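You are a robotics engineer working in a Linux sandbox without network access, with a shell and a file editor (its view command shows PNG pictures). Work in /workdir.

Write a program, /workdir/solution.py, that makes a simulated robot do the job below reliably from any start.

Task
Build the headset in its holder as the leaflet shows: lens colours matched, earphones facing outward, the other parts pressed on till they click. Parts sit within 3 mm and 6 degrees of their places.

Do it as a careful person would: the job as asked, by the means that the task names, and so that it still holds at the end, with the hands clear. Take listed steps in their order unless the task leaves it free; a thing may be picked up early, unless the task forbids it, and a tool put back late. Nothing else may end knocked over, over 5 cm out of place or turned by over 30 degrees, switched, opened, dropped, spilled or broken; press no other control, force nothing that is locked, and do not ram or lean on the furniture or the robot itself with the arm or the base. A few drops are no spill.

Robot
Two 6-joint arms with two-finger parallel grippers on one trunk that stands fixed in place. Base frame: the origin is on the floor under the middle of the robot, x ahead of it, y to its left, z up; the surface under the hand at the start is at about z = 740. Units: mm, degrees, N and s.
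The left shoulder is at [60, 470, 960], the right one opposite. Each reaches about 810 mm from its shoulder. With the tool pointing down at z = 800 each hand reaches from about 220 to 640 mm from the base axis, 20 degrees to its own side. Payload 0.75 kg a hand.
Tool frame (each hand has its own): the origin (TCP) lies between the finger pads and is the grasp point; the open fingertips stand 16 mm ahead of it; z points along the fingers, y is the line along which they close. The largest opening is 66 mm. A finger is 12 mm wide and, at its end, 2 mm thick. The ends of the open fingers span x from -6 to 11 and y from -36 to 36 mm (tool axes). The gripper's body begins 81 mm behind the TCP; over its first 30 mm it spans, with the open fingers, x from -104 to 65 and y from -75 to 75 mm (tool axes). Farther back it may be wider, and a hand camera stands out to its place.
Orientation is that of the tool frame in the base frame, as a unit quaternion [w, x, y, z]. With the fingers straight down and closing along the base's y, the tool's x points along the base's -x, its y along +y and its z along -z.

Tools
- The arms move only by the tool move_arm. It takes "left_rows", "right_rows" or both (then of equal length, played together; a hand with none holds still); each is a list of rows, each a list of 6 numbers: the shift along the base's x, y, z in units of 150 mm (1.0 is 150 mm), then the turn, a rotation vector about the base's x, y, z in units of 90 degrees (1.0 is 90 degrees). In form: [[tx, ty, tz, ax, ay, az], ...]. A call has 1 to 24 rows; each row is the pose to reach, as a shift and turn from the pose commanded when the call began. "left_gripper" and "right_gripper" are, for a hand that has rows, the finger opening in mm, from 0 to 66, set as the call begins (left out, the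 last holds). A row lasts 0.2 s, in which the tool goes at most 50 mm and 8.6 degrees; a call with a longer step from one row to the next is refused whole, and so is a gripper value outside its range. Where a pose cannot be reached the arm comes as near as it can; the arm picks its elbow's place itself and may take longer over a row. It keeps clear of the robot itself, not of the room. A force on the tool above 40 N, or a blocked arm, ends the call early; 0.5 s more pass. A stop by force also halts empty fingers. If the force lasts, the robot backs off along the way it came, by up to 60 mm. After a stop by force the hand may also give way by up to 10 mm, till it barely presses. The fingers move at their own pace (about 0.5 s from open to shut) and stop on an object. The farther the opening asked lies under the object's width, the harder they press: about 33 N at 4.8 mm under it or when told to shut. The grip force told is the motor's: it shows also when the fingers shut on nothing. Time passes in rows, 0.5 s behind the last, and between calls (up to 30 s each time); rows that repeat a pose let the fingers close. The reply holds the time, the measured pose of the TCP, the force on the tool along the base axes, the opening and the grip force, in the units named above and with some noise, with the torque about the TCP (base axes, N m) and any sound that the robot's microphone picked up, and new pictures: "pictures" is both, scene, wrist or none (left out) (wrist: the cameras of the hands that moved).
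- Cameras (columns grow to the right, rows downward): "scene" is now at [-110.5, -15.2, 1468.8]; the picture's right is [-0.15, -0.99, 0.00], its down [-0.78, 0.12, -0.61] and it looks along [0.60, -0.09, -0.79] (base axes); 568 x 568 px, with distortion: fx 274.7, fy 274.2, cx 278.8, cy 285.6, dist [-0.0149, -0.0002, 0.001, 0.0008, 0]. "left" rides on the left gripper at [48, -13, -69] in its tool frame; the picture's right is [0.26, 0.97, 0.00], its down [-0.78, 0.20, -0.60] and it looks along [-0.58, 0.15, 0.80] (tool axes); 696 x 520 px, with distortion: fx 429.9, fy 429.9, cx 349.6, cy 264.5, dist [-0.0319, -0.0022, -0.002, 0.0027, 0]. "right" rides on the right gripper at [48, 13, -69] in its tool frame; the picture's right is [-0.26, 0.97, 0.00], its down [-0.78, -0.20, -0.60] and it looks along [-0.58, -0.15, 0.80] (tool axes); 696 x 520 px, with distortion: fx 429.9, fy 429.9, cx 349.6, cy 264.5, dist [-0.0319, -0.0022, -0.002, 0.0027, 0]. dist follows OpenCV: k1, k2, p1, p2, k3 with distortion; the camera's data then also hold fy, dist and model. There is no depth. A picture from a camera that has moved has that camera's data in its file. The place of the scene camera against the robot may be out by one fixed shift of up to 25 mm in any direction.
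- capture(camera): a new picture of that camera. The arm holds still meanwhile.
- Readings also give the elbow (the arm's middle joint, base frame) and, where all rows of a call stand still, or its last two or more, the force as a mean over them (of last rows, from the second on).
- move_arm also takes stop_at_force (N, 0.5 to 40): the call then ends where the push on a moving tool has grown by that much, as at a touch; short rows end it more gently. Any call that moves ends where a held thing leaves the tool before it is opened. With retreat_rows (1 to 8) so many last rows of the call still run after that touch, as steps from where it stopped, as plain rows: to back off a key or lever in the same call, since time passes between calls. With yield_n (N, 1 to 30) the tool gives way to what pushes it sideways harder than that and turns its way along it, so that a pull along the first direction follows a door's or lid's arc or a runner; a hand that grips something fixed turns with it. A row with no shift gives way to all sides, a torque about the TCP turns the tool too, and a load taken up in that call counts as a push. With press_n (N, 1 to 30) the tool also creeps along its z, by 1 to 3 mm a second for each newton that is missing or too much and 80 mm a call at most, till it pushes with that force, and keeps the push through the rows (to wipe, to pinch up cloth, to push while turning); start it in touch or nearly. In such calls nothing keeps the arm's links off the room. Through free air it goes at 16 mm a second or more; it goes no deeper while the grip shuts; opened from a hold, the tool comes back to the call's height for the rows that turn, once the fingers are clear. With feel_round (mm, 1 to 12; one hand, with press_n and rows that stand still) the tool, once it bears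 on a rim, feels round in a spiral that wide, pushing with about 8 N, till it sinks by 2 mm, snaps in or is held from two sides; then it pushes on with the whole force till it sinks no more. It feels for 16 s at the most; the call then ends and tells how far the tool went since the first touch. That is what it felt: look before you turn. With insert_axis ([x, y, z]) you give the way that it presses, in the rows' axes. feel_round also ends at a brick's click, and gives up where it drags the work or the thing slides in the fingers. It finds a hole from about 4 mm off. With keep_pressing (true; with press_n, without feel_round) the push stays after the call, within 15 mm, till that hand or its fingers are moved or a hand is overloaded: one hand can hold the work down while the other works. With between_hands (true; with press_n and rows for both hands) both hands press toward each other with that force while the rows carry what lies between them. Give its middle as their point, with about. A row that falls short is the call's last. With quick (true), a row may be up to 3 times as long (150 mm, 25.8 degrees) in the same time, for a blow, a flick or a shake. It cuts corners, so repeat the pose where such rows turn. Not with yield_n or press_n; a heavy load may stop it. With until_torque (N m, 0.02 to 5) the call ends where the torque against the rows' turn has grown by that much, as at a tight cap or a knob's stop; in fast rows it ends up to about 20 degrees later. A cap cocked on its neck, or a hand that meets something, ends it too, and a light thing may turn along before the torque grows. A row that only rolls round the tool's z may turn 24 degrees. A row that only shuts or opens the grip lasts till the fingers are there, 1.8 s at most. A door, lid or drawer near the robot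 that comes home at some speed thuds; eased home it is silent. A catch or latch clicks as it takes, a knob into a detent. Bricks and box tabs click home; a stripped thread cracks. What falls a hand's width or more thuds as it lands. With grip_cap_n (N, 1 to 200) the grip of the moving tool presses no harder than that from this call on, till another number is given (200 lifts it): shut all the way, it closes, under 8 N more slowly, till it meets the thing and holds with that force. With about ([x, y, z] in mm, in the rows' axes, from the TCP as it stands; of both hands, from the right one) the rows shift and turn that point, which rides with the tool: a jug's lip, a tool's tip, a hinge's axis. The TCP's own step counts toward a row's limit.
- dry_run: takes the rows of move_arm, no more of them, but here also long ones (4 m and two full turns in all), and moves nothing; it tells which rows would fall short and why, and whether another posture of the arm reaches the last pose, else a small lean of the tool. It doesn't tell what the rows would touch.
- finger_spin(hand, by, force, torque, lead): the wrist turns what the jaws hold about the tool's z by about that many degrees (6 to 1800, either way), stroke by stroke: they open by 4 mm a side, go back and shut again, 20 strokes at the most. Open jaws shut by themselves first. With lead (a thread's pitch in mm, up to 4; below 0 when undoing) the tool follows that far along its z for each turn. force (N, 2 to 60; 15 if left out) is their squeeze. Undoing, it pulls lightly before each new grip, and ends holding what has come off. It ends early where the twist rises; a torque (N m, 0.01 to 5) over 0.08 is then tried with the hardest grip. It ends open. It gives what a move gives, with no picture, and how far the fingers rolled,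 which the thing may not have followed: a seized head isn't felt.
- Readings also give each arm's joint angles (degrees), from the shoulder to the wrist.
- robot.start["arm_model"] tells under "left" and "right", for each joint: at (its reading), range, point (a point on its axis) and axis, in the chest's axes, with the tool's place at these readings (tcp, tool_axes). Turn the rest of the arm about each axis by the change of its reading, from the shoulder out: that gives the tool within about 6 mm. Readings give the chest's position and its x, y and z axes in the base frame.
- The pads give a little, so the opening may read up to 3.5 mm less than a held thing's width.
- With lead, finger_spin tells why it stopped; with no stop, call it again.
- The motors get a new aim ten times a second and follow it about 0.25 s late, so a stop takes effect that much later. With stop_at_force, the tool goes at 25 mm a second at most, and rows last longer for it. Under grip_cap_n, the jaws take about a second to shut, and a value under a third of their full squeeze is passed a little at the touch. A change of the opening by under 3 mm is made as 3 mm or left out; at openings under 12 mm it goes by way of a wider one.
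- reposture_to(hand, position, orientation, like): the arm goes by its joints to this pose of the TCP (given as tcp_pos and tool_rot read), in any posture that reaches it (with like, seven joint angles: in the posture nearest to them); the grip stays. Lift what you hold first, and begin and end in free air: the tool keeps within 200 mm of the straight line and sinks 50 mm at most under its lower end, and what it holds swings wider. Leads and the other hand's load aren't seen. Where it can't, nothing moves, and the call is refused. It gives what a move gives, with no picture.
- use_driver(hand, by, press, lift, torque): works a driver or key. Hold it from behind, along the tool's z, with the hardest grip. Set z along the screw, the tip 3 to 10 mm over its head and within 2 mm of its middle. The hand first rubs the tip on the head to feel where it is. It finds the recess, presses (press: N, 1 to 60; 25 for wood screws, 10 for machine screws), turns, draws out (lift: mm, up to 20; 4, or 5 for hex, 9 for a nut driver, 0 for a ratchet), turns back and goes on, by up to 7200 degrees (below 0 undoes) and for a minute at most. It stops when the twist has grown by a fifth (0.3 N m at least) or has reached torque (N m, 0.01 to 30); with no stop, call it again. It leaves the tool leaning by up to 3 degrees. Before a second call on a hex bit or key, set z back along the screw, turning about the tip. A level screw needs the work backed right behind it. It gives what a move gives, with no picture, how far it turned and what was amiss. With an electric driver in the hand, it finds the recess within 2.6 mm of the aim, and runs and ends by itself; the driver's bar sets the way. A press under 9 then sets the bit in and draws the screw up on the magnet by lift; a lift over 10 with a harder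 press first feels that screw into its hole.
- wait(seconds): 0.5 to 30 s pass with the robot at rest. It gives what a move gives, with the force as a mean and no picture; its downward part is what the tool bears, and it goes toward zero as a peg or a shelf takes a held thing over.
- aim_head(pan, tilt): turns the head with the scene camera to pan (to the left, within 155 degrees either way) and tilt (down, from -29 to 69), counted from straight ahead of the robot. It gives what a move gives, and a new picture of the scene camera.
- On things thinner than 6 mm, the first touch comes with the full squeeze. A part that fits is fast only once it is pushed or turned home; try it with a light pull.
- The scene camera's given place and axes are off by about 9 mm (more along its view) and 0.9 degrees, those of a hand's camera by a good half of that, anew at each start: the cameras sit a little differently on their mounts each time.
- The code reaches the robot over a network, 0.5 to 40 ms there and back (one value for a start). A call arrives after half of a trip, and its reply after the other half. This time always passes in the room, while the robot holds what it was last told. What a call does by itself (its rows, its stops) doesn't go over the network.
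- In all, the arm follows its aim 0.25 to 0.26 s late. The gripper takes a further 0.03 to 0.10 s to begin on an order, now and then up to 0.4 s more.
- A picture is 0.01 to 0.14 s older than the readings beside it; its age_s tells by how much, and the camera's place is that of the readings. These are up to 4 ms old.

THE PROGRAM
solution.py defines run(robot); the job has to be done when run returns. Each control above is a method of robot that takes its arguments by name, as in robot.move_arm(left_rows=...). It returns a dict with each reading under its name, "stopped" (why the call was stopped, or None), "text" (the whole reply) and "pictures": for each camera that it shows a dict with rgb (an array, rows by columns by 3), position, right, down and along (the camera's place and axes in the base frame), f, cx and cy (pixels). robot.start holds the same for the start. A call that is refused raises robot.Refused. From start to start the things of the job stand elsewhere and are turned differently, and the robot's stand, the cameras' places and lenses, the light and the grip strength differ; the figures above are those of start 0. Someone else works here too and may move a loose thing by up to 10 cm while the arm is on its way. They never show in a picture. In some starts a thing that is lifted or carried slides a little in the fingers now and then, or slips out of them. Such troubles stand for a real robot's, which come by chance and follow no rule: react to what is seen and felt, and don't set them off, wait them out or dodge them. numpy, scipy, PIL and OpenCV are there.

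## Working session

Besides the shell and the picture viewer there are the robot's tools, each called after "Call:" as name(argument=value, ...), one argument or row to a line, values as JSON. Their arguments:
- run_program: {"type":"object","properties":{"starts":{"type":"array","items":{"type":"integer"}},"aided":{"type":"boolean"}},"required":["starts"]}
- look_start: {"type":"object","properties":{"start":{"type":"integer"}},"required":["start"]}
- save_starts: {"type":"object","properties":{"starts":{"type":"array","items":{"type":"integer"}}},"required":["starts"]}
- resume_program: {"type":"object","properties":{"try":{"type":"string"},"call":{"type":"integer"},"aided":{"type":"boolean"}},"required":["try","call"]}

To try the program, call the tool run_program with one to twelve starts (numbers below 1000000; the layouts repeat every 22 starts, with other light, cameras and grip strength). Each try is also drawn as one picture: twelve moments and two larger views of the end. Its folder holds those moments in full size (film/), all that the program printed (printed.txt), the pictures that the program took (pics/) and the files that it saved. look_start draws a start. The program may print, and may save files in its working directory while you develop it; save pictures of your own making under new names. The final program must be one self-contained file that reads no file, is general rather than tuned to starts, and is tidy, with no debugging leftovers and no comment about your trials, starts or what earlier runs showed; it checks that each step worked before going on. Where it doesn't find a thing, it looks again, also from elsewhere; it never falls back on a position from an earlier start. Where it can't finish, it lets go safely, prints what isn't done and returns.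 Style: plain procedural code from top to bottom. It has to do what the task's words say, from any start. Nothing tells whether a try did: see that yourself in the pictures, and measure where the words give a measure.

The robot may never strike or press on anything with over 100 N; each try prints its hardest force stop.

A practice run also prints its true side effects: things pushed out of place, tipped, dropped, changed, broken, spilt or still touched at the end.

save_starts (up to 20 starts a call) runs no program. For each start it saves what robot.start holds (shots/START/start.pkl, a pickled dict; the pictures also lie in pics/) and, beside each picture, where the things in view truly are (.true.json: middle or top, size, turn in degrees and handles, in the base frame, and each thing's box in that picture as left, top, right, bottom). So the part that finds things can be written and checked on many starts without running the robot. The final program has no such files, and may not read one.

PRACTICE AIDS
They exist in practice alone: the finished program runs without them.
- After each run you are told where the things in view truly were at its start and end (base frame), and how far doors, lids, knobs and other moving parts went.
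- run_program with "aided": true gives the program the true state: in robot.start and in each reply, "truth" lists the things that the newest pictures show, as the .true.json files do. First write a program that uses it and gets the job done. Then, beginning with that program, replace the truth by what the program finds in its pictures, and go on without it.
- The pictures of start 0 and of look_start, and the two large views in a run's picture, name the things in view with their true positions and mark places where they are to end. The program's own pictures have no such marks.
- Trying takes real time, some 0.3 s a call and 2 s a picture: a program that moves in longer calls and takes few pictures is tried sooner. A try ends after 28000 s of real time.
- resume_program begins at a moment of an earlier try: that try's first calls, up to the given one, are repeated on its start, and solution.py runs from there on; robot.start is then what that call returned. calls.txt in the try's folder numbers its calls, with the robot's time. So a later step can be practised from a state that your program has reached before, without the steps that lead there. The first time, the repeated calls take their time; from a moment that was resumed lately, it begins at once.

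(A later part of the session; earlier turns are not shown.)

```bash
cd /workdir; cat src/81take.py src/90fit.py src/91rake.py
```

```text
# ---------------------------------------------------------------- taking and leaving parts

SLIP = np.array([0.6, 0.2, 0.6, 0.7, 2.0, 0.7])


def check_grip(robot, name, hand):
    """Looks how a held part sits in the fingers, allowing for a slip; tells how well it fits the picture."""
    if ARM[hand]["width"] < 2:
        raise Trouble(f"the {name} has slipped out of the fingers")
    if name == "face cushion":
        squash = np.diag([1, min(1, (ARM[hand]["width"] + 1) / 12), 1, 1])
        MODELS[name] = cushion_model(inv(BELIEF["pose"][name]) @ squash @ BELIEF["pose"][name])
    view, before, tried = snap(robot, hand), copy.deepcopy(BELIEF), []
    for slip in (0.5, 4):
        BELIEF.update(copy.deepcopy(before))
        doubt(name, slip * SLIP, PAD)
        tried.append((observe(view, hand + " camera", in_sight()).get(name, 0), copy.deepcopy(BELIEF)))
        if tried[0][0] > 0.55:
            break
    fit, belief = tried[-1] if tried[-1][0] > max(1.3 * tried[0][0], FITS) else tried[0]
    BELIEF.update(belief)
    return fit


def see_in_place(robot, name, hand, enough):
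    """Makes sure that a part still is where a hand is going; gives the view."""
    view, fits = look(robot, hand)
    if fits.get(name, 0) < enough:
        raise Trouble(f"the {name} isn't where it was")
    return view


def take(robot, name, hand, index):
    """Takes a part in one of its grasps and lifts it."""
    grasp, width = PARTS[name]["grasps"][index], PARTS[name]["widths"][index]
    lift = max(40, PARTS[name]["depth"] + 15) if BELIEF["parent"][name] else 40
    TRIED.append((name, hand, index))
    park(robot, other(hand))
    travel(robot, hand, nearest_reading(hand, backed_off(where(name) @ grasp, HOVER)), min(width + OPEN_TO_TAKE, 66))
    doubt(name, [1, 1, 0, 0, 0, 0])
    view = see_in_place(robot, name, hand, 0.35)
    if name in loose_parts() and not alike_all_round(name, where(name)) and lies_turned_round(view, hand + " camera", name):
        raise Trouble(f"the {name} lies the other way round")
    glide(robot, hand, backed_off(where(name) @ grasp, 22))
    see_in_place(robot, name, hand, 0.2)
    glide(robot, hand, backed_off(where(name) @ grasp, 7))
    settle(robot, hand, where(name) @ grasp, 1.0)
    grip(robot, hand, 0)
    if abs(ARM[hand]["width"] - width + 1.5) > 3.5:
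        raise Trouble(f"the fingers missed the {name}")
    off = between(pose(PAD), relative(name, hand)[0] @ grasp @ pose(PAD)) * [1, 0, 1, 0, 1, 0]
    believe(name, hand, nudged(pose(PAD), off) @ inv(grasp @ pose(PAD)), [0] * 6)
    doubt(name, 1.5 * SLIP, PAD)
    glide(robot, hand, pose(lift * Z) @ where(hand), free=False)
    if check_grip(robot, name, hand) < 0.35:
        raise Trouble(f"the {name} doesn't sit right in the fingers")


def tool_for(name, parent, T, height=0.0):
    """The pose of the hand that holds a part, for the part to be some way above a pose in some frame."""
    return where(parent) @ pose(height * Z) @ T @ inv(BELIEF["pose"][name])


def let_go(robot, name, hand, parent):
    """Opens the fingers and draws the hand back."""
    grip(robot, hand, min(ARM[hand]["width"] + OPEN_TO_LEAVE + 2, 66))
    attach(name, parent, [0.7, 0.7, 0.7, 1.5, 1.5, 1.5])
    MODELS[name] = PARTS[name]["model"]
    glide(robot, hand, backed_off(where(hand), HOVER), free=False)


def set_down(robot, name, hand, T):
    """Sets a held part on the table."""
    travel(robot, hand, nearest_reading(hand, tool_for(name, None, T, 35)))
    check_grip(robot, name, hand)
    settle(robot, hand, tool_for(name, None, T, 5), 1.5, 2)
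    glide(robot, hand, tool_for(name, None, T, -1), 3, free=False)
    let_go(robot, name, hand, None)
    lay(name, hand + " camera", pose([*where(name)[:2, 3] - T[:2, 3], 0]) @ T)
    if look(robot, hand)[1].get(name, 0) < FITS:
        find_again(robot, name)


def get_rid_of(robot, name, hand):
    """Sets a held part on the bare table in a way that the grip allows: at rest if it can, else as it hangs."""
    solids, best = obstacles(name), (np.inf, None)
    for rest, risk in PARTS[name]["rests"] + [(standing(MODELS[name], where(name)), np.inf)]:
        poses, crowded = free_poses(name, rest, solids)
        if len(poses):
            tools = poses @ inv(BELIEF["pose"][name])
            gaps = clearance(arm_points(hand, tools, hand_points(ARM[hand]["width"] + OPEN_TO_LEAVE)), solids, TABLE - 3)
            cost = min(risk, 10) + crowded + strain(hand, tools) + strain(hand, pose(35 * Z) @ tools) + np.where(gaps > 1.5, 1 - tools[:, 2, 2] ** 2, np.inf)
            best = min(best, (cost.min(), poses[cost.argmin()]), key=first)
    if best[1] is None:
        raise Trouble(f"there is no place to leave the {name}")
    set_down(robot, name, hand, best[1])
# ---------------------------------------------------------------- fitting a part
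# The joints are too soft to aim a part into a socket with half a millimetre of play. So the part is leant, set on the rim
# beside its place, slid along until its low side is caught, and only then set straight and pressed home.

ASIDE = 2.5
GENTLE = {"arm": (4, 1.5), "earphone": (4, 2), "band": (5, 2), "dial": (5, 2)}
FIRMEST = 33.0


def leant(name, way):
    """The lean (rotation vector, degrees) with which a part is slid in some direction, and how much that raises it."""
    mouth = PARTS[name]["mouth"]
    if PARTS[name]["round"]:
        slope, raised = way * np.clip(2.0 / mouth, -0.19, 0.19), 0.0
    else:
        slope = np.sign(way) * np.clip(1.3 / mouth, -0.11, 0.11) * [1, name != "head band"]
        raised = np.ptp(np.abs(slope * mouth))
    return np.degrees([-slope[1], slope[0], 0]), raised


def off_place(T, shift, lean):
    return nudged(T, np.r_[shift, lean])


def ways_to_slide(name, hand, T):
    """Level directions in which to slide a part into its place, the best first."""
    outward = (where("body") @ T)[:2, 3] - SHOULDER[hand][:2]
    outward /= norm(outward)
    if PARTS[name]["round"]:
        ways = np.array([apply(turn("z", a), [*outward, 0])[:2] for a in (0, 180, 40, -40, 140, -140)])
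    else:
        ways = np.array([(1, 1), (1, -1), (-1, 1), (-1, -1)], float)
    tools = np.array([tool_for(name, "body", off_place(T, [*(-ASIDE * way), PARTS[name]["depth"]], leant(name, way)[0])) for way in ways])
    gaps = clearance(arm_points(hand, tools, hand_points(ARM[hand]["width"])), obstacles(name))
    along = ways @ outward / norm(ways)
    return ways[np.argsort(strain(hand, tools) + (np.maximum(4 - gaps, 0) / 2) ** 2 + 2 * (1 - np.abs(along)) - 0.2 * along)]


def off_by(name, T):
    return between(T, relative(name, "body")[0])


def own_place(name):
    """The pose on the body in which a part is to end, in the turn that is nearest to its present one."""
    turns = len(PARTS[name]["twins"])
    return min((PARTS[name]["goal"] @ turn("z", 360 * k / turns) for k in range(turns)), key=lambda T: norm(off_by(name, T)[3:]))


def seated(name, T):
    """Whether a part has gone into a place, if perhaps not yet home."""
    off = off_by(name, T)
    return clicked(name) or norm(off[:2]) < 8 and off[2] < (7 if PARTS[name]["depth"] > 10 else 3.8) and norm(off[3:]) < 15


def catch(robot, name, hand, T, way, aside):
    """Sets a held part on the rim of its place, slides it in and sets it straight."""
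    depth, (lean, raised), (down, across) = PARTS[name]["depth"], leant(name, way), GENTLE.get(name.split()[-1], (6, 4))
    start = np.r_[-aside * way, depth + raised]
    glide(robot, hand, tool_for(name, "body", off_place(T, start + 7 * Z, lean)))
    look(robot, hand)
    settle(robot, hand, tool_for(name, "body", off_place(T, start + 3 * Z, lean)), 1.5, 2)
    sunk, loaded, slid, straight = (np.interp(range(1, 24), span, [0, 1]) for span in ((0, 4), (4, 9), (9, 16), (16, 23)))
    tools = [tool_for(name, "body", off_place(T, np.r_[way * (s * (aside + 1) - aside), start[2] + 3 - 3.5 * d - r * raised], lean * (1 - r)))
             for d, s, r in zip(sunk, slid, straight)]
    forces = [np.r_[across * s * way / norm(way), -down * n - 2 * r] for n, s, r in zip(loaded, slid, straight)]
    for phase in (slice(0, 9), slice(9, 16), slice(16, 23)):
        bear(robot, hand, tools[phase], forces[phase], BELIEF["pose"][name][:3, 3])
    check_grip(robot, name, hand)


def sink(robot, hand, tool, point, drop, force, rock=0.0):
    """Leads a hand down toward a pose, while a point that rides with it rocks a little and pushes on a part with some force.
    The arm learns from how far to the side it ends."""
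    pivot, count = pose(apply(tool, point)), 6 + int(abs(drop) / 5)
    height = apply(where(hand), point)[2] - pivot[2, 3]
    tools = [off_place(pivot, (height - drop * t) * Z, rock * np.sin(np.pi * t) * np.r_[np.cos(7 * t), np.sin(7 * t), 0]) @ inv(pivot) @ tool
             for t in np.linspace(0, 1, count + 1)[1:]]
    bear(robot, hand, tools, -np.outer(np.interp(range(count), [-1, 3], [ARM[hand]["push"], force]), Z), point)
    aside = (apply(tool, PAD) - apply(where(hand), PAD)) * [1, 1, 0]
    aside *= np.clip(norm(aside) - 1, 0, 2) / (norm(aside) + 1e-6)
    ARM[hand]["bias"] += np.linalg.solve(joint_slopes(hand, ARM[hand]["q"]), np.r_[aside, 0, 0, 0])


def lower(robot, name, hand, T, drop, force):
    rock = min(1.0, 25 / np.abs(PARTS[name]["mouth"]).max())
    sink(robot, hand, tool_for(name, "body", T), BELIEF["pose"][name][:3, 3], drop, force, rock)


def ease_off(robot, hand, point):
    """Lets a push fade, without lifting or rocking what it bears on."""
    bear(robot, hand, [where(hand)] * 6, -np.outer(np.linspace(ARM[hand]["push"], 6, 7)[1:], Z), point)


def press_held(robot, name, hand, T):
    """Presses a held part ever harder until it clicks, as long as it goes in at all and the fingers don't slide down on it."""
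    for force in (12, 18, 24, 29, 34, 38, 42, 46, 50):
        height = off_by(name, T)[2]
        if clicked(name) or norm(ARM[hand]["force"]) > FIRMEST or height < -4 or force > 15 and height > PARTS[name]["depth"] - 1:
            break
        lower(robot, name, hand, T, 1, force)
    ease_off(robot, hand, BELIEF["pose"][name][:3, 3])


def fingertip(tool):
    """The lowest point of the shut fingers' end, in the tool's frame."""
    return np.array([4.5, 0, 15.4]) + np.multiply.outer(np.clip(-tool[..., 2, 0] / 0.03, -5, 5), X)


def poking(hand, point):
    """The cost of the easiest tool pose in which a hand, leaning to its own side, has its fingertips on a point; and that pose."""
    tools = pose(point) @ VIEWS
    tools[:, :3, 3] -= np.einsum("nij,nj->ni", tools[:, :3, :3], fingertip(tools))
    cost = np.maximum(strain(hand, tools), strain(hand, pose(25 * Z) @ tools)) + (np.degrees(np.arccos(-tools[:, 2, 2])) / 40) ** 2
    cost += 6 * np.maximum(0.35 + np.sign(SHOULDER[hand][1]) * tools[:, 1, 2], 0)
    order = np.argsort(cost)[:300]
    points = arm_points(hand, pose(6 * Z) @ tools[order], hand_points(0))
    gap = np.minimum(clearance(points, obstacles()), clearance(points + [0, 0, 0, 25], arm_solids(other(hand))))
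    cost = cost[order] + np.where(gap > 2, np.maximum(5 - gap, 0), np.inf)
    return cost.min(), tools[order[cost.argmin()]]


def press_with_fingertips(robot, name):
    """Presses a part that sits in its place until there is a click: with one hand, or a wide one with both, one at either end."""
    clicks = HEARD["clicks"]
    points = sorted(apply(where(name), PARTS[name]["press"]), key=lambda point: -point[1])
    hands, tools = HANDS if len(points) > 1 else [min(HANDS, key=lambda hand: poking(hand, points[0])[0])], {}
    park(robot, other(hands[0]))
    for hand, point in zip(hands, points):
        cost, tool = poking(hand, point)
        if not np.isfinite(cost):
            continue
        tools[hand] = inv(where(name)) @ tool
        travel(robot, hand, nearest_reading(hand, pose(25 * Z) @ tool), 0)
        look(robot, hand)
        settle(robot, hand, pose(4 * Z) @ where(name) @ tools[hand], 1.5, 3)
        sink(robot, hand, where(name) @ tools[hand], fingertip(tool), 4, 5)
    for force, hand in itertools.product((10, 15, 20, 25, 30, 34, 38, 42, 46), tools):
        if HEARD["clicks"] <= clicks and norm(ARM[hand]["force"]) < FIRMEST:
            sink(robot, hand, where(name) @ tools[hand], fingertip(where(hand)), 1, force)
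    for hand in tools:
        ease_off(robot, hand, fingertip(where(hand)))
    for hand in tools:
        glide(robot, hand, pose(30 * Z) @ where(hand), free=False)


def look_from_beside(robot, name, hand):
    """Has the other hand's camera see from two sides how a held part hangs."""
    watcher, used = other(hand), [where(hand + " camera")[:3, 2]]
    doubt(name, 1.5 * SLIP, PAD)
    for _ in range(2):
        if turn_to(robot, watcher, where(name)[:3, 3], 240, 60, used):
            look(robot, watcher)
            used.append(where(watcher + " camera")[:3, 2])
    park(robot, watcher)


def insert(robot, name, hand, T):
    """Brings a held part into a place on the body or in the stand, with a light push."""
    depth = PARTS[name]["depth"]
    travel(robot, hand, nearest_reading(hand, tool_for(name, "body", T, depth + 25)))
    check_grip(robot, name, hand)
    for way, aside in zip(ways_to_slide(name, hand, T)[[0, 1, 0, 2]], (ASIDE, ASIDE + 0.5, ASIDE + 1.5, ASIDE + 1)):
        if not np.isfinite(strain(hand, tool_for(name, "body", T, depth))):
            break
        if aside > ASIDE:
            look_from_beside(robot, name, hand)
        catch(robot, name, hand, T, way, aside)
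        lower(robot, name, hand, T, max(off_by(name, T)[2] - depth + 2, 2), 7)
        if depth > 10 and off_by(name, T)[2] < depth - 2:
            lower(robot, name, hand, T, off_by(name, T)[2] - 3, 4)
        if T[2, 3] > 40 and name in CLICKING and norm(apply(inv(BELIEF["pose"][name]), PAD)[:2]) < 30:
            press_held(robot, name, hand, T)
        else:
            lower(robot, name, hand, T, 2, 6)
        check_grip(robot, name, hand)
        if seated(name, T):
            return
        glide(robot, hand, tool_for(name, "body", T, depth + 12), free=False)
        check_grip(robot, name, hand)
    raise Trouble(f"the {name} doesn't go in")


def leave_in_place(robot, name, hand):
    """Lets go of a part that has gone into its place, and looks whether it stays there."""
    T = own_place(name)
    let_go(robot, name, hand, "body")
    believe(name, "body", T, [0.4, 0.4, 0.7, 0.7, 0.7, 0.7])
    if look(robot, hand)[1].get(name, 0) < FITS and not clicked(name):
        find_again(robot, name)


def put_back(robot, name, hand):
    """Puts a held strap arm back into its slot in the stand."""
    slot = pose([SLOTS[name], -178, 4])
    insert(robot, name, hand, slot)
    let_go(robot, name, hand, "holder")
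    believe(name, "holder", slot, [0.3, 0.3, 0.2, 1, 3, 1.5])
# ---------------------------------------------------------------- parts that no hand can get at


def hardship(name, T, solids):
    return min(room(hand, name, T, solids).min() for hand in HANDS)


def best_stroke(name):
    """The easiest way to push a part over the table with a strap arm until a hand can take it.
    Gives its cost, the strap arm, the hand, the grasp's index, the strap arm's first pose and the push."""
    T, later, cleared, best = where(name), obstacles_by_then(name), obstacles_by_then(name, *loose_parts()), (np.inf,)
    straps = [strap for strap in known() if "strap arm" in strap and BELIEF["parent"][strap] == "holder"]
    takes = {(strap, hand): 2 * room(hand, strap, where(strap), obstacles(strap)) for strap in straps for hand in HANDS}
    points, centre = placed(T, skin(MODELS[name], 0)), middle(name, T) * [1, 1, 0]
    for heading in (turn("z", angle) for angle in range(0, 360, 10)):
        way = heading[:3, 0]
        behind = centre + way * (((points[:, :3] - centre) @ way).min() - 11) + (TABLE + 4) * Z
        for length in range(25, 150, 12):
            if clearance((points + np.r_[length * way, 0])[None], obstacles(name), 0) < 1 or not on_table(centre + length * way, 90):
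                break
            there = hardship(name, pose(length * way) @ T, cleared) + length / 60
            if there < min(best[0], 8):
                there = min(there + 4, hardship(name, pose(length * way) @ T, later) + length / 60)
            for (strap, hand), tilt, twin in itertools.product(takes, (0, -15, 15), (0, 180)) if there < min(best[0], 12) else ():
                start, push = pose(behind) @ heading @ turn("y", tilt) @ turn("z", twin), (length + 8) * way
                ends, solids = np.array([start, pose(push) @ start]), obstacles(strap)
                if clearance(placed(ends, skin(STRAP, 0)), obstacles(strap, name), 0).min() > 4:
                    cost = there + takes[strap, hand] + sum(room(hand, strap, end, solids, 30, 0) for end in ends) + abs(tilt) / 30
                    best = min(best, (cost.min(), strap, hand, cost.argmin(), start, push), key=first)
    return best


def rake(robot, name):
    """Pushes a part to where a hand can take it, with a strap arm for a stick."""
    cost, *stroke = best_stroke(name)
    if not np.isfinite(cost):
        raise Trouble(f"no hand can get at the {name}")
    strap, hand, index, start, push = stroke
    take(robot, strap, hand, index)
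    travel(robot, hand, nearest_reading(hand, tool_for(strap, None, start, 35)))
    check_grip(robot, strap, hand)
    settle(robot, hand, tool_for(strap, None, start, 8), 2, 2)
    settle(robot, hand, tool_for(strap, None, start), 1.5, 2)
    for share in np.linspace(0, 1, 2 + int(norm(push) / 30))[1:]:
        glide(robot, hand, tool_for(strap, None, pose(share * push) @ start), 5)
    believe(name, None, pose(push * (1 - 8 / norm(push))) @ where(name), [5, 5, 0.2, 0.3, 0.3, 10])
    glide(robot, hand, tool_for(strap, None, pose(push * (1 - 6 / norm(push))) @ start, 40), free=False)
    put_back(robot, strap, hand)
    find_again(robot, name)


def make_room(robot, name):
    """Makes a part easier to take: sets aside a loose part that is in the way, or else rakes it out."""
    hard = hardship(name, where(name), obstacles(name))
    for near in sorted(loose_parts(), key=lambda near: norm(where(near)[:3, 3] - where(name)[:3, 3]))[1:5]:
        if hardship(name, where(name), obstacles(name, near)) < min(6, hard - 1) and set_aside(robot, near):
            return
    rake(robot, name)


def set_aside(robot, name):
    """Moves a part to a free place from which it is easily built in; tells whether it could."""
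    cost, hand, index, _, T = next_move(name, True)
    if np.isfinite(cost):
        take(robot, name, hand, index)
        set_down(robot, name, hand, T)
    return np.isfinite(cost)
```

```bash
cd /workdir; cat src/6plan.py; cat build.py dbg.py ed.py
```

```text
# ---------------------------------------------------------------- room to move

ROOMY = 12.0
ROBOT_PLATE = shape((DARK, box(-200, 185, -620, 620, 600, 840)))
NEXT_WORKPLACE = shape((DARK, box(30, 320, -1200, -470, 0, 70)), (DARK, box(290, 450, -1200, -540, 0, 275)))
LOWEST = np.array([-100, -60, 29, -165, 14, -168])
HIGHEST = np.array([100, 68, 165, 165, 121, 168])
EASE, AT_LIMIT = np.array([10, 8, 42, 40, 18, 15]), np.array([1, 1, 2.5, 1, 1.5, 1])


def other(hand):
    return HANDS[1 - HANDS.index(hand)]


def held_by(hand):
    return next((name for name in PARTS if BELIEF["parent"].get(name) == hand), None)


def shut_hand():
    """Points on the shut hand: x, y, z, the room that each needs, and to which side it moves as the fingers open."""
    points = []
    for back in (0, 3, 7, 12, 18, 25, 33, 43, 54, 65, 78):
        low, high = max(-0.5 - 0.353 * back, -23), 9.5 + 0.205 * back + 7 * (back > 50)
        for y in {0.095 * back + 0.9, min(0.9 + 0.425 * back, 18.3 + 0.095 * back)}:
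            points += [(x, side * y, 15.4 - back, 0.05 * back, side) for x in np.linspace(low, high, 3 + back // 18) for side in (1, -1)]
    points += [(x, y, z, 12, 0) for x in (-16, 3, 22) for y in np.linspace(-69, 69, 9) for z in (-86, -105)]
    points += [(x, y, z, 17, 0) for x, z in ((54, -76), (45, -100), (-40, -112), (-65, -118), (-93, -107), (-95, -122)) for y in (-13, 13)]
    return np.array(points + [(0, 0, z, 42, 0) for z in (-135, -165, -200)])


SHUT_HAND = shut_hand()


def hand_points(width):
    return SHUT_HAND[:, :4] + np.multiply.outer(np.minimum(width, 66) / 2, np.outer(SHUT_HAND[:, 4], [0, 1, 0, 0]))


def skin(model, radius):
    """Points along a model's edges, with the room that they need."""
    points = np.vstack([np.linspace(a, b, 2 + int(norm(b - a) / 10)) for a, b, _, _ in model["edges"]])
    points = points[np.unique((points / 6).round(), axis=0, return_index=True)[1]]
    return np.c_[points, np.full(len(points), radius)]


def placed(T, points):
    """Points with radii, brought to many poses."""
    moved = points[..., :3] @ np.swapaxes(T[..., :3, :3], -1, -2) + T[..., None, :3, 3]
    return np.concatenate([moved, np.broadcast_to(points[..., 3:], moved.shape[:-1] + (1,))], -1)


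def arm_points(hand, T, points):
    """The given points of the hand at many tool poses, and points along the forearm."""
    q = np.radians(angles_for(hand, pose(-SHOULDER[hand]) @ T) * MIRROR[hand] + [0, ELBOW_BEND, 0, 0, 0, 0])
    swing, upper = q[..., 0], q[..., 1]
    elbow = SHOULDER[hand] + UPPER_ARM * np.stack([np.cos(swing) * np.sin(upper), np.sin(swing) * np.sin(upper), np.cos(upper)], -1)
    forearm = np.linspace(T[..., :3, 3] - HAND_LENGTH * T[..., :3, 2], elbow, 7, axis=-2)
    return np.concatenate([placed(T, points), np.concatenate([forearm, np.full(forearm.shape[:-1] + (1,), 42)], -1)], -2)


def clearance(points, solids, floor=TABLE):
    """The least gap that each set of points leaves to the table and to some models; no more than ROOMY."""
    flat = points.reshape(-1, 4)
    gap = np.minimum(flat[:, 2] - floor - flat[:, 3], ROOMY)
    low, high = (flat[:, :3] - flat[:, 3:] - ROOMY).T.copy(), (flat[:, :3] + flat[:, 3:] + ROOMY).T.copy()
    for model, T in solids:
        corners = apply(T, model["points"])
        near = np.flatnonzero(low[2] < corners[:, 2].max())
        for axis in (0, 1):
            near = near[(low[axis, near] < corners[:, axis].max()) & (high[axis, near] > corners[:, axis].min())]
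        local = np.c_[apply(inv(T), flat[near, :3]), np.ones(len(near))]
        for solid in model["solids"] if len(near) else ():
            distance = (solid["planes"] @ local.T).max(0)
            if solid["hole"] is not None:
                distance = np.maximum(distance, -(solid["hole"] @ local.T).max(0))
            gap[near] = np.minimum(gap[near], distance - flat[near, 3])
    return gap.reshape(points.shape[:-1]).min(-1)


def obstacles(*but):
    """The known things, but for some; the robot's own plate; and the other kit that stands on the table to the right."""
    fixed = [(ROBOT_PLATE, np.eye(4))] + ([(NEXT_WORKPLACE, where("body"))] if known() else [])
    return [(MODELS[name], where(name)) for name in known() if name not in but] + fixed


def strain(hand, T):
    """How awkward some tool poses are for an arm; infinite where it can't take them."""
    q = reading_for(hand, T)
    margin = np.minimum(q - LOWEST, HIGHEST - q)
    return np.where((margin > 0).all(-1), np.maximum(1 - margin / EASE, 0) ** 2 @ AT_LIMIT, np.inf)


def nearest_reading(hand, T):
    """Joint angles for a tool pose; beyond the arm's limits, the fingertips keep their place and the tool leans."""
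    q, weights = reading_for(hand, T), np.array([1, 1, 1, 0.3, 0.3, 0.3])
    free = (LOWEST - 2 < q) & (q < HIGHEST)
    for _ in range(0 if free.all() else 8):
        q = np.clip(q, LOWEST - 2, HIGHEST)
        slopes = joint_slopes(hand, q, apply(links(hand, q)[6], PAD))[:, free] * weights[:, None]
        q[free] += np.clip(np.linalg.lstsq(slopes, between(tool_at(hand, q) @ pose(PAD), T @ pose(PAD)) * weights, rcond=0.01)[0], -8, 8)
    return np.clip(q, LOWEST - 2, HIGHEST)


# ---------------------------------------------------------------- where to look from

SIGHT = pose(rot=turn("x", 9)[:3, :3])
VIEWS = np.array([turn("z", around) @ turn("y", 180 - slant) @ turn("z", roll)
                  for around in range(0, 360, 15) for slant in range(8, 90, 9) for roll in range(0, 360, 20)])


def viewpoint(hand, point, distance, slant, unlike=()):
    """A tool pose from which the hand's camera sees a point: about so far from straight down, and not along the directions in unlike."""
    ahead = VIEWS[:, :3, 2]
    T = pose(point) @ VIEWS @ pose(-distance * Z) @ inv(SIGHT) @ inv(BELIEF["pose"][hand + " camera"])
    cost = strain(hand, T) + ((np.degrees(np.arccos(-ahead[:, 2])) - slant) / 20) ** 2 + norm(reading_for(hand, T) - ARM[hand]["q"]) / 120
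    cost += sum(3 * np.maximum(np.abs(ahead @ direction) - 0.3, 0) ** 2 / 0.49 for direction in unlike)
    order = np.argsort(cost)[:np.isfinite(cost).sum()]
    solids = obstacles(held_by(hand)) + arm_solids(other(hand))
    for chosen in np.split(order, range(150, len(order), 150))[:6] if len(order) else ():
        free = clearance(arm_points(hand, T[chosen], hand_points(66) + [0, 0, 0, 22]), solids) > 5
        line = point - ahead[chosen, None] * np.linspace(30, distance, 20)[:, None]
        blocked = clearance(np.concatenate([line, np.full(line.shape[:2] + (1,), 0.0)], -1), solids) < 8
        if free.any():
            return T[chosen[free][np.argmin((cost[chosen] + 4 * blocked)[free])]]
    return None


# ---------------------------------------------------------------- how to take a part and where to bring it

OPEN_TO_TAKE, OPEN_TO_LEAVE, HOVER = 14.0, 8.0, 55.0


def backed_off(tools, distance):
    return tools @ pose(-distance * Z)


def ease(hand, name, poses, rise):
    """How awkward each grasp of a part is in some poses that differ only in place and heading, leaving other things aside."""
    part = PARTS[name]
    points = placed(poses[0] @ part["grasps"], hand_points(part["widths"]))
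    able = (points[..., 2] - points[..., 3]).min(1) > TABLE - 1
    tools = poses[:, None] @ part["grasps"][able]
    cost = np.full((len(poses), len(able)), np.inf)
    lean = np.degrees(np.arccos(np.clip(-tools[..., 2, 2], -1, 1)))
    nearby = np.maximum(strain(hand, pose(rise * Z) @ tools), strain(hand, backed_off(tools, HOVER / 2)))
    cost[:, able] = np.maximum(strain(hand, tools), nearby / 2) + np.minimum((lean / 50) ** 2, 2)
    return cost + part["costs"] / 2


def room(hand, name, T, solids, rise=HOVER, opening=OPEN_TO_TAKE):
    """The cost of each grasp of a part in one pose, with what little room some solids leave."""
    part = PARTS[name]
    cost = ease(hand, name, T[None], rise)[0]
    tight = np.zeros(len(cost))
    for back, wider in ((0, opening), (0, 0), (15, opening), (35, opening), (HOVER, opening)):
        able = np.flatnonzero(np.isfinite(cost + tight))
        points = arm_points(hand, backed_off(T @ part["grasps"][able], back), hand_points(part["widths"][able] + wider))
        gap = clearance(points, solids, TABLE - 3)
        if wider:
            gap = np.minimum(gap, clearance(points, [(MODELS[name], T)], 0) + 3)
        tight[able] = np.maximum(tight[able], np.where(gap > 1.5, (np.maximum(7 - gap, 0) / 3.5) ** 2, np.inf))
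    return cost + tight


def obstacles_by_then(name, *but):
    """What will be in the way when it is a part's turn."""
    earlier = list(PARTS)[:list(PARTS).index(name)]
    return obstacles(name, *earlier, *but) + [(MODELS[built], where("body") @ PARTS[built]["goal"]) for built in earlier]


def on_table(places, margin):
    """Whether places lie amid where the parts lay at first, or no more than some margin outside."""
    return (places[..., :2] @ BARE["planes"][:, :2].T + BARE["planes"][:, 2]).max(-1) < margin


def behind_body(places, margin):
    """Whether places lie behind the body, as seen from the robot, or within some margin of there."""
    local = apply(inv(where("body")), places)
    return (local[..., 0] > 65 - margin) & (np.abs(local[..., 1]) < 165 + margin)


def free_poses(name, rest, solids, yaws=range(0, 360, 15)):
    """Poses on the bare table, amid where the parts lay, in which a part may be set down; and how crowded it is there."""
    places = np.stack(np.meshgrid(np.arange(290, 640, 30), np.arange(-420, 400, 30), [TABLE]), -1).reshape(-1, 3)
    places = places[on_table(places, 0) & ~behind_body(places, 30)]
    rest = pose(-middle(name, rest) * [1, 1, 0]) @ rest
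    poses = np.array([pose(place) for place in places])[:, None] @ np.array([turn("z", yaw) @ rest for yaw in yaws])
    outline_points = placed(poses, MODELS[name]["points"][::1 + len(MODELS[name]["points"]) // 40] @ np.eye(3, 4))
    free = clearance(outline_points, solids, 0) > 11
    crowded = sum(clearance(np.c_[places + 8 * Z, np.full(len(places), radius)][:, None], solids, 0) < 0 for radius in (30, 50, 75))
    return poses[free], np.broadcast_to(0.4 * crowded[:, None], free.shape)[free]


def next_move(name, early=False):
    """The first move of the easiest way to bring a part to its place, if need be with stops on the table (early: with one at least).
    Gives the way's cost, the hand, the grasp's index, and the frame and pose to leave the part in."""
    part, twins = PARTS[name], PARTS[name]["twins"]
    now, then = obstacles(name), obstacles_by_then(name)
    takes = np.array([room(hand, name, where(name), now) for hand in HANDS])
    for hand, index in (entry[1:] for entry in TRIED if entry[0] == name):
        takes[HANDS.index(hand)] += 1.5 * (np.abs(part["grasps"] - part["grasps"][index]).max((1, 2)) < 2)
    fits = 1.5 * np.array([room(hand, name, where("body") @ part["goal"], then, part["depth"] + 25, OPEN_TO_LEAVE) for hand in HANDS])
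    poses, risks, costs = [part["goal"][None]], [[0]], [fits[None]]
    for rest, risk in part["rests"] if early or (takes + fits[:, twins].min(1)).min() > EASY else ():
        yaws = [0] if alike_all_round(name, rest) else range(0, 360, 15)
        some, crowded = free_poses(name, rest, now + then, yaws) if np.isfinite(risk) else ((), ())
        if len(some):
            poses.append(some)
            risks.append(risk + crowded)
            costs.append(np.stack([ease(hand, name, some, HOVER) for hand in HANDS], 1))
    poses, risks, costs = np.concatenate(poses), np.concatenate(risks), np.concatenate(costs).astype(np.float32)
    checked = {0}
    while True:
        onward = np.r_[0, np.full(len(poses) - 1, np.inf)].astype(np.float32)
        for _ in range(3):
            holding = (costs + onward[:, None, None]).min(0)[:, twins].min(1)
            onward[1:] = risks[1:] + (costs[1:] + holding).min((1, 2))
        way, taking = [], takes
        while len(way) < 5 and (not way or way[-1][-1]):
            leaving = costs + np.r_[np.inf if early and not way else 0, onward[1:]].astype(np.float32)[:, None, None]
            total = taking[:, None] + leaving.min(0)[:, twins]
            h, k, index = np.unravel_index(total.argmin(), total.shape)
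            way.append((total.min(), h, k, index, leaving[:, h, twins[k, index]].argmin()))
            taking = costs[way[-1][-1]]
        cost, h, k, index, stop = way[0]
        unchecked = {move[-1] for move in way} - checked
        if not unchecked or not np.isfinite(cost):
            return cost, HANDS[h], index, None if stop else "body", poses[stop] @ turn("z", 360 * k / len(twins))
        for stop in unchecked:
            costs[stop] = [room(hand, name, poses[stop], now + then) for hand in HANDS]
            alike = norm(poses[:, :3, 3] - poses[stop, :3, 3]) < 10
            risks[alike] += 0.2 * (np.arange(len(poses)) != stop)[alike]
        checked |= unchecked


EASY = 6.0
BARE, TRIED = {}, []
import glob,sys,os
src='\n\n'.join(open(f).read() for f in sorted(glob.glob('/workdir/src/[0-9]*.py')))
if open('/workdir/lib.py').read()!=src:
    open(f'/workdir/lib{os.getpid()}.tmp','w').write(src); os.replace(f'/workdir/lib{os.getpid()}.tmp','/workdir/lib.py')
if __name__=='__main__' and len(sys.argv)>1:
    open('/workdir/solution.py','w').write(src+''.join('\n\n'+open(f).read() for f in sys.argv[1:] if f!='final'))
# ---- development only
import pickle,time,os,traceback
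np.set_printoptions(precision=2,suppress=True,linewidth=200)
LOG=[]; NOTE=[]
class Spy:
    def __init__(s,r): s.r=r; s.start=r.start; s.Refused=r.Refused; s.n=0; s.last=r.start; s.clock=r.start['clock']; s.keep('start',{},r.start)
    def keep(s,k,a,rep):
        LOG.append(('call',s.n,k,a,{x:(v if x!='pictures' else {c:{y:w for y,w in p.items() if y!='rgb'} for c,p in v.items()}) for x,v in rep.items()},{h:ARM[h].get('aim') for h in ARM}))
    def __getattr__(s,k):
        def f(**a):
            s.n+=1; rep=getattr(s.r,k)(**a); s.keep(k,a,rep); s.last=rep; s.clock=rep.get('clock',s.clock)
            if rep.get('heard') or rep.get('stopped'): note('  !',k,rep.get('heard',''),rep.get('stopped') or '')
            return rep
        return f
SPY=[None]
def note(*a):
    NOTE.append(f"[{SPY[0].n} {SPY[0].clock:.0f}] "+' '.join(str(x) for x in a))
    if a[0]!='obs': open('notes.txt','w').write('\n'.join(NOTE)+'\n')
def small():
    B=copy.deepcopy(BELIEF); B['cov']=B['cov'].astype(np.float32); return B,copy.deepcopy(ARM)
_observe=observe
def observe(view,camera,names):
    st=small(); f=_observe(view,camera,names)
    LOG.append(('observe',SPY[0].n,camera,names,st,f)); note('obs',camera,{k[:14]:round(v,2) for k,v in f.items()}); return f
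def finish():
    pickle.dump(LOG,open('log.pkl','wb')); open('notes.txt','w').write('\n'.join(NOTE)+'\n')
def wrap(fn):
    def run(robot):
        SPY[0]=Spy(robot)
        try: fn(SPY[0])
        except Exception: note(traceback.format_exc()); print(traceback.format_exc()[-600:])
        note('END',HEARD); finish()
    return run
def mark(tag): LOG.append(('mark',SPY[0].n,tag,small(),dict(BARE),copy.deepcopy((HEARD,{})))); note('MARK',tag)
def resume(robot):
    """load the mark whose call fits robot.start best"""
    import glob
    def sig(r):
        return np.r_[r['left_tcp_pos'],r['right_tcp_pos'],r['clock']*.02]
    best=None
    for run in open('/workdir/RUNS').read().split():
        L=pickle.load(open(f'/workdir/runs/{run}/log.pkl','rb')); last=None
        for e in L:
            if e[0]=='call' and 'left_tcp_pos' in e[4]: last=e[4]
            if e[0]=='mark':
                d=norm(sig(last)-sig(robot.start))
                if best is None or d<=best[0]: best=(d,run,e)
    d,run,e=best; B,A=copy.deepcopy(e[3]); B['cov']=B['cov'].astype(float); BELIEF.update(B); ARM.update(A); BARE.update(e[4])
    HEARD.update(e[5][0] if isinstance(e[5][0],dict) else {'clicks':len(e[5][0])})
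    note('resumed',run,e[1],e[2],round(d,2)); return e[2]
def trz(name):
    ts=[t for t in (SPY[0].last.get('truth') or []) if t['name'] in name]
    if name in BELIEF['parent'] and len(ts)>1: c=middle(name,where(name)); ts=[min(ts,key=lambda t:norm(c-t['centre']))]
    return ' '.join(f"<{t['centre'][0]:.0f},{t['centre'][1]:.0f},{t['centre'][2]:.0f} y{t['yaw']:.0f} t{t['tilt']} f{t['foot_top_z'][0]:.0f}>" for t in ts)
CUR={}
def state(n):
    if n not in BELIEF['parent']: return 'unknown '+trz(n)
    o=off_by(n,CUR['T']).round(1) if CUR.get('name')==n and 'T' in CUR and BELIEF['parent'][n] else middle(n,where(n)).round(0)
    return f"{o} {trz(n)} {trz('headset body')}"
def spy(fn,pre=None,post=None):
    def g(*a,**k):
        if pre: pre(*a,**k)
        r=fn(*a,**k)
        if post: post(r,*a,**k)
        return r
    return g
def _ins(robot,name,hand,T): CUR.update(name=name,T=T); note('INSERT',name,hand,'lean',int(np.degrees(np.arccos(-tool_for(name,'body',T)[2,2]))),reading_for(hand,tool_for(name,'body',T)).round())
insert=spy(insert,_ins)
bear=spy(bear,None,lambda r,robot,hand,tools,forces,point:note('  bear',hand[0],round(-forces[-1][2]),np.round(ARM[hand]['force']),state(held_by(hand) or CUR['poke'])))
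catch=spy(catch,lambda robot,name,hand,T,way,aside:note(' catch',way.round(1)))
look_from_beside=spy(look_from_beside,None,lambda r,robot,name,hand:note(' BESIDE',state(name)))
get_rid_of=spy(get_rid_of,lambda robot,name,hand:(CUR.clear(),note('GET RID',name)))
check_grip=spy(check_grip,None,lambda r,robot,name,hand:note(' grip',round(r,2),ARM[hand]['width'],state(name)))
let_go=spy(let_go,None,lambda r,robot,name,hand,parent:note(' let go',state(name)))
def _take(robot,name,hand,i): CUR.clear(); note('TAKE',name,hand,i,'lean',int(np.degrees(np.arccos(-(where(name)@PARTS[name]['grasps'][i])[2,2]))))
take=spy(take,_take)
press_with_fingertips=spy(press_with_fingertips,lambda robot,name:(CUR.update(poke=name),note('POKE',name)))
next_move=spy(next_move,None,lambda r,name,early=False:note('PLAN',name,round(float(r[0]),2),r[1],r[2],r[3],r[4][:3,3].round(0),'early'*early))
best_stroke=spy(best_stroke,None,lambda r,name:note('STROKE',name,r[:4],r[5:] ))
find_again=spy(find_again,lambda robot,name:(CUR.clear(),note('FIND',name,state(name))),lambda r,robot,name:note(' found',state(name),'tilt',int(np.degrees(np.arccos(min(1,where(name)[2,2]))))))
put_back=spy(put_back,lambda robot,name,hand:note('PUT BACK',name))
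build_in=spy(build_in,lambda robot,name:mark('build '+name) if not(BELIEF['parent'][name]=='body' and (clicked(name) or 'ear' in name)) else 0)
class Trouble(Exception):
    def __init__(s,m): super().__init__(m); note('TROUBLE',m)
_begin,_survey,_keep=begin_belief,survey,keep_within_reach
def begin_belief(start):
    if start['clock']<=1: _begin(start)
def survey(robot):
    if robot.start['clock']>1:
        CUR['resumed']=RES[0]=resume(robot)
    else:
        _survey(robot); note('missing',[n for n in PARTS if n not in known()]); mark('surveyed')
RES=['surveyed']
def keep_within_reach(robot,name):
    if RES[0]=='surveyed': _keep(robot,name)
run=wrap(run)
def sub(f,a,b,n=1):
    f='/workdir/src/'+f if not f.startswith('/') else f
    s=open(f).read(); assert s.count(a)>=1,(f,a); assert n==0 or s.count(a)==1,('many',f,a); open(f,'w').write(s.replace(a,b))
```

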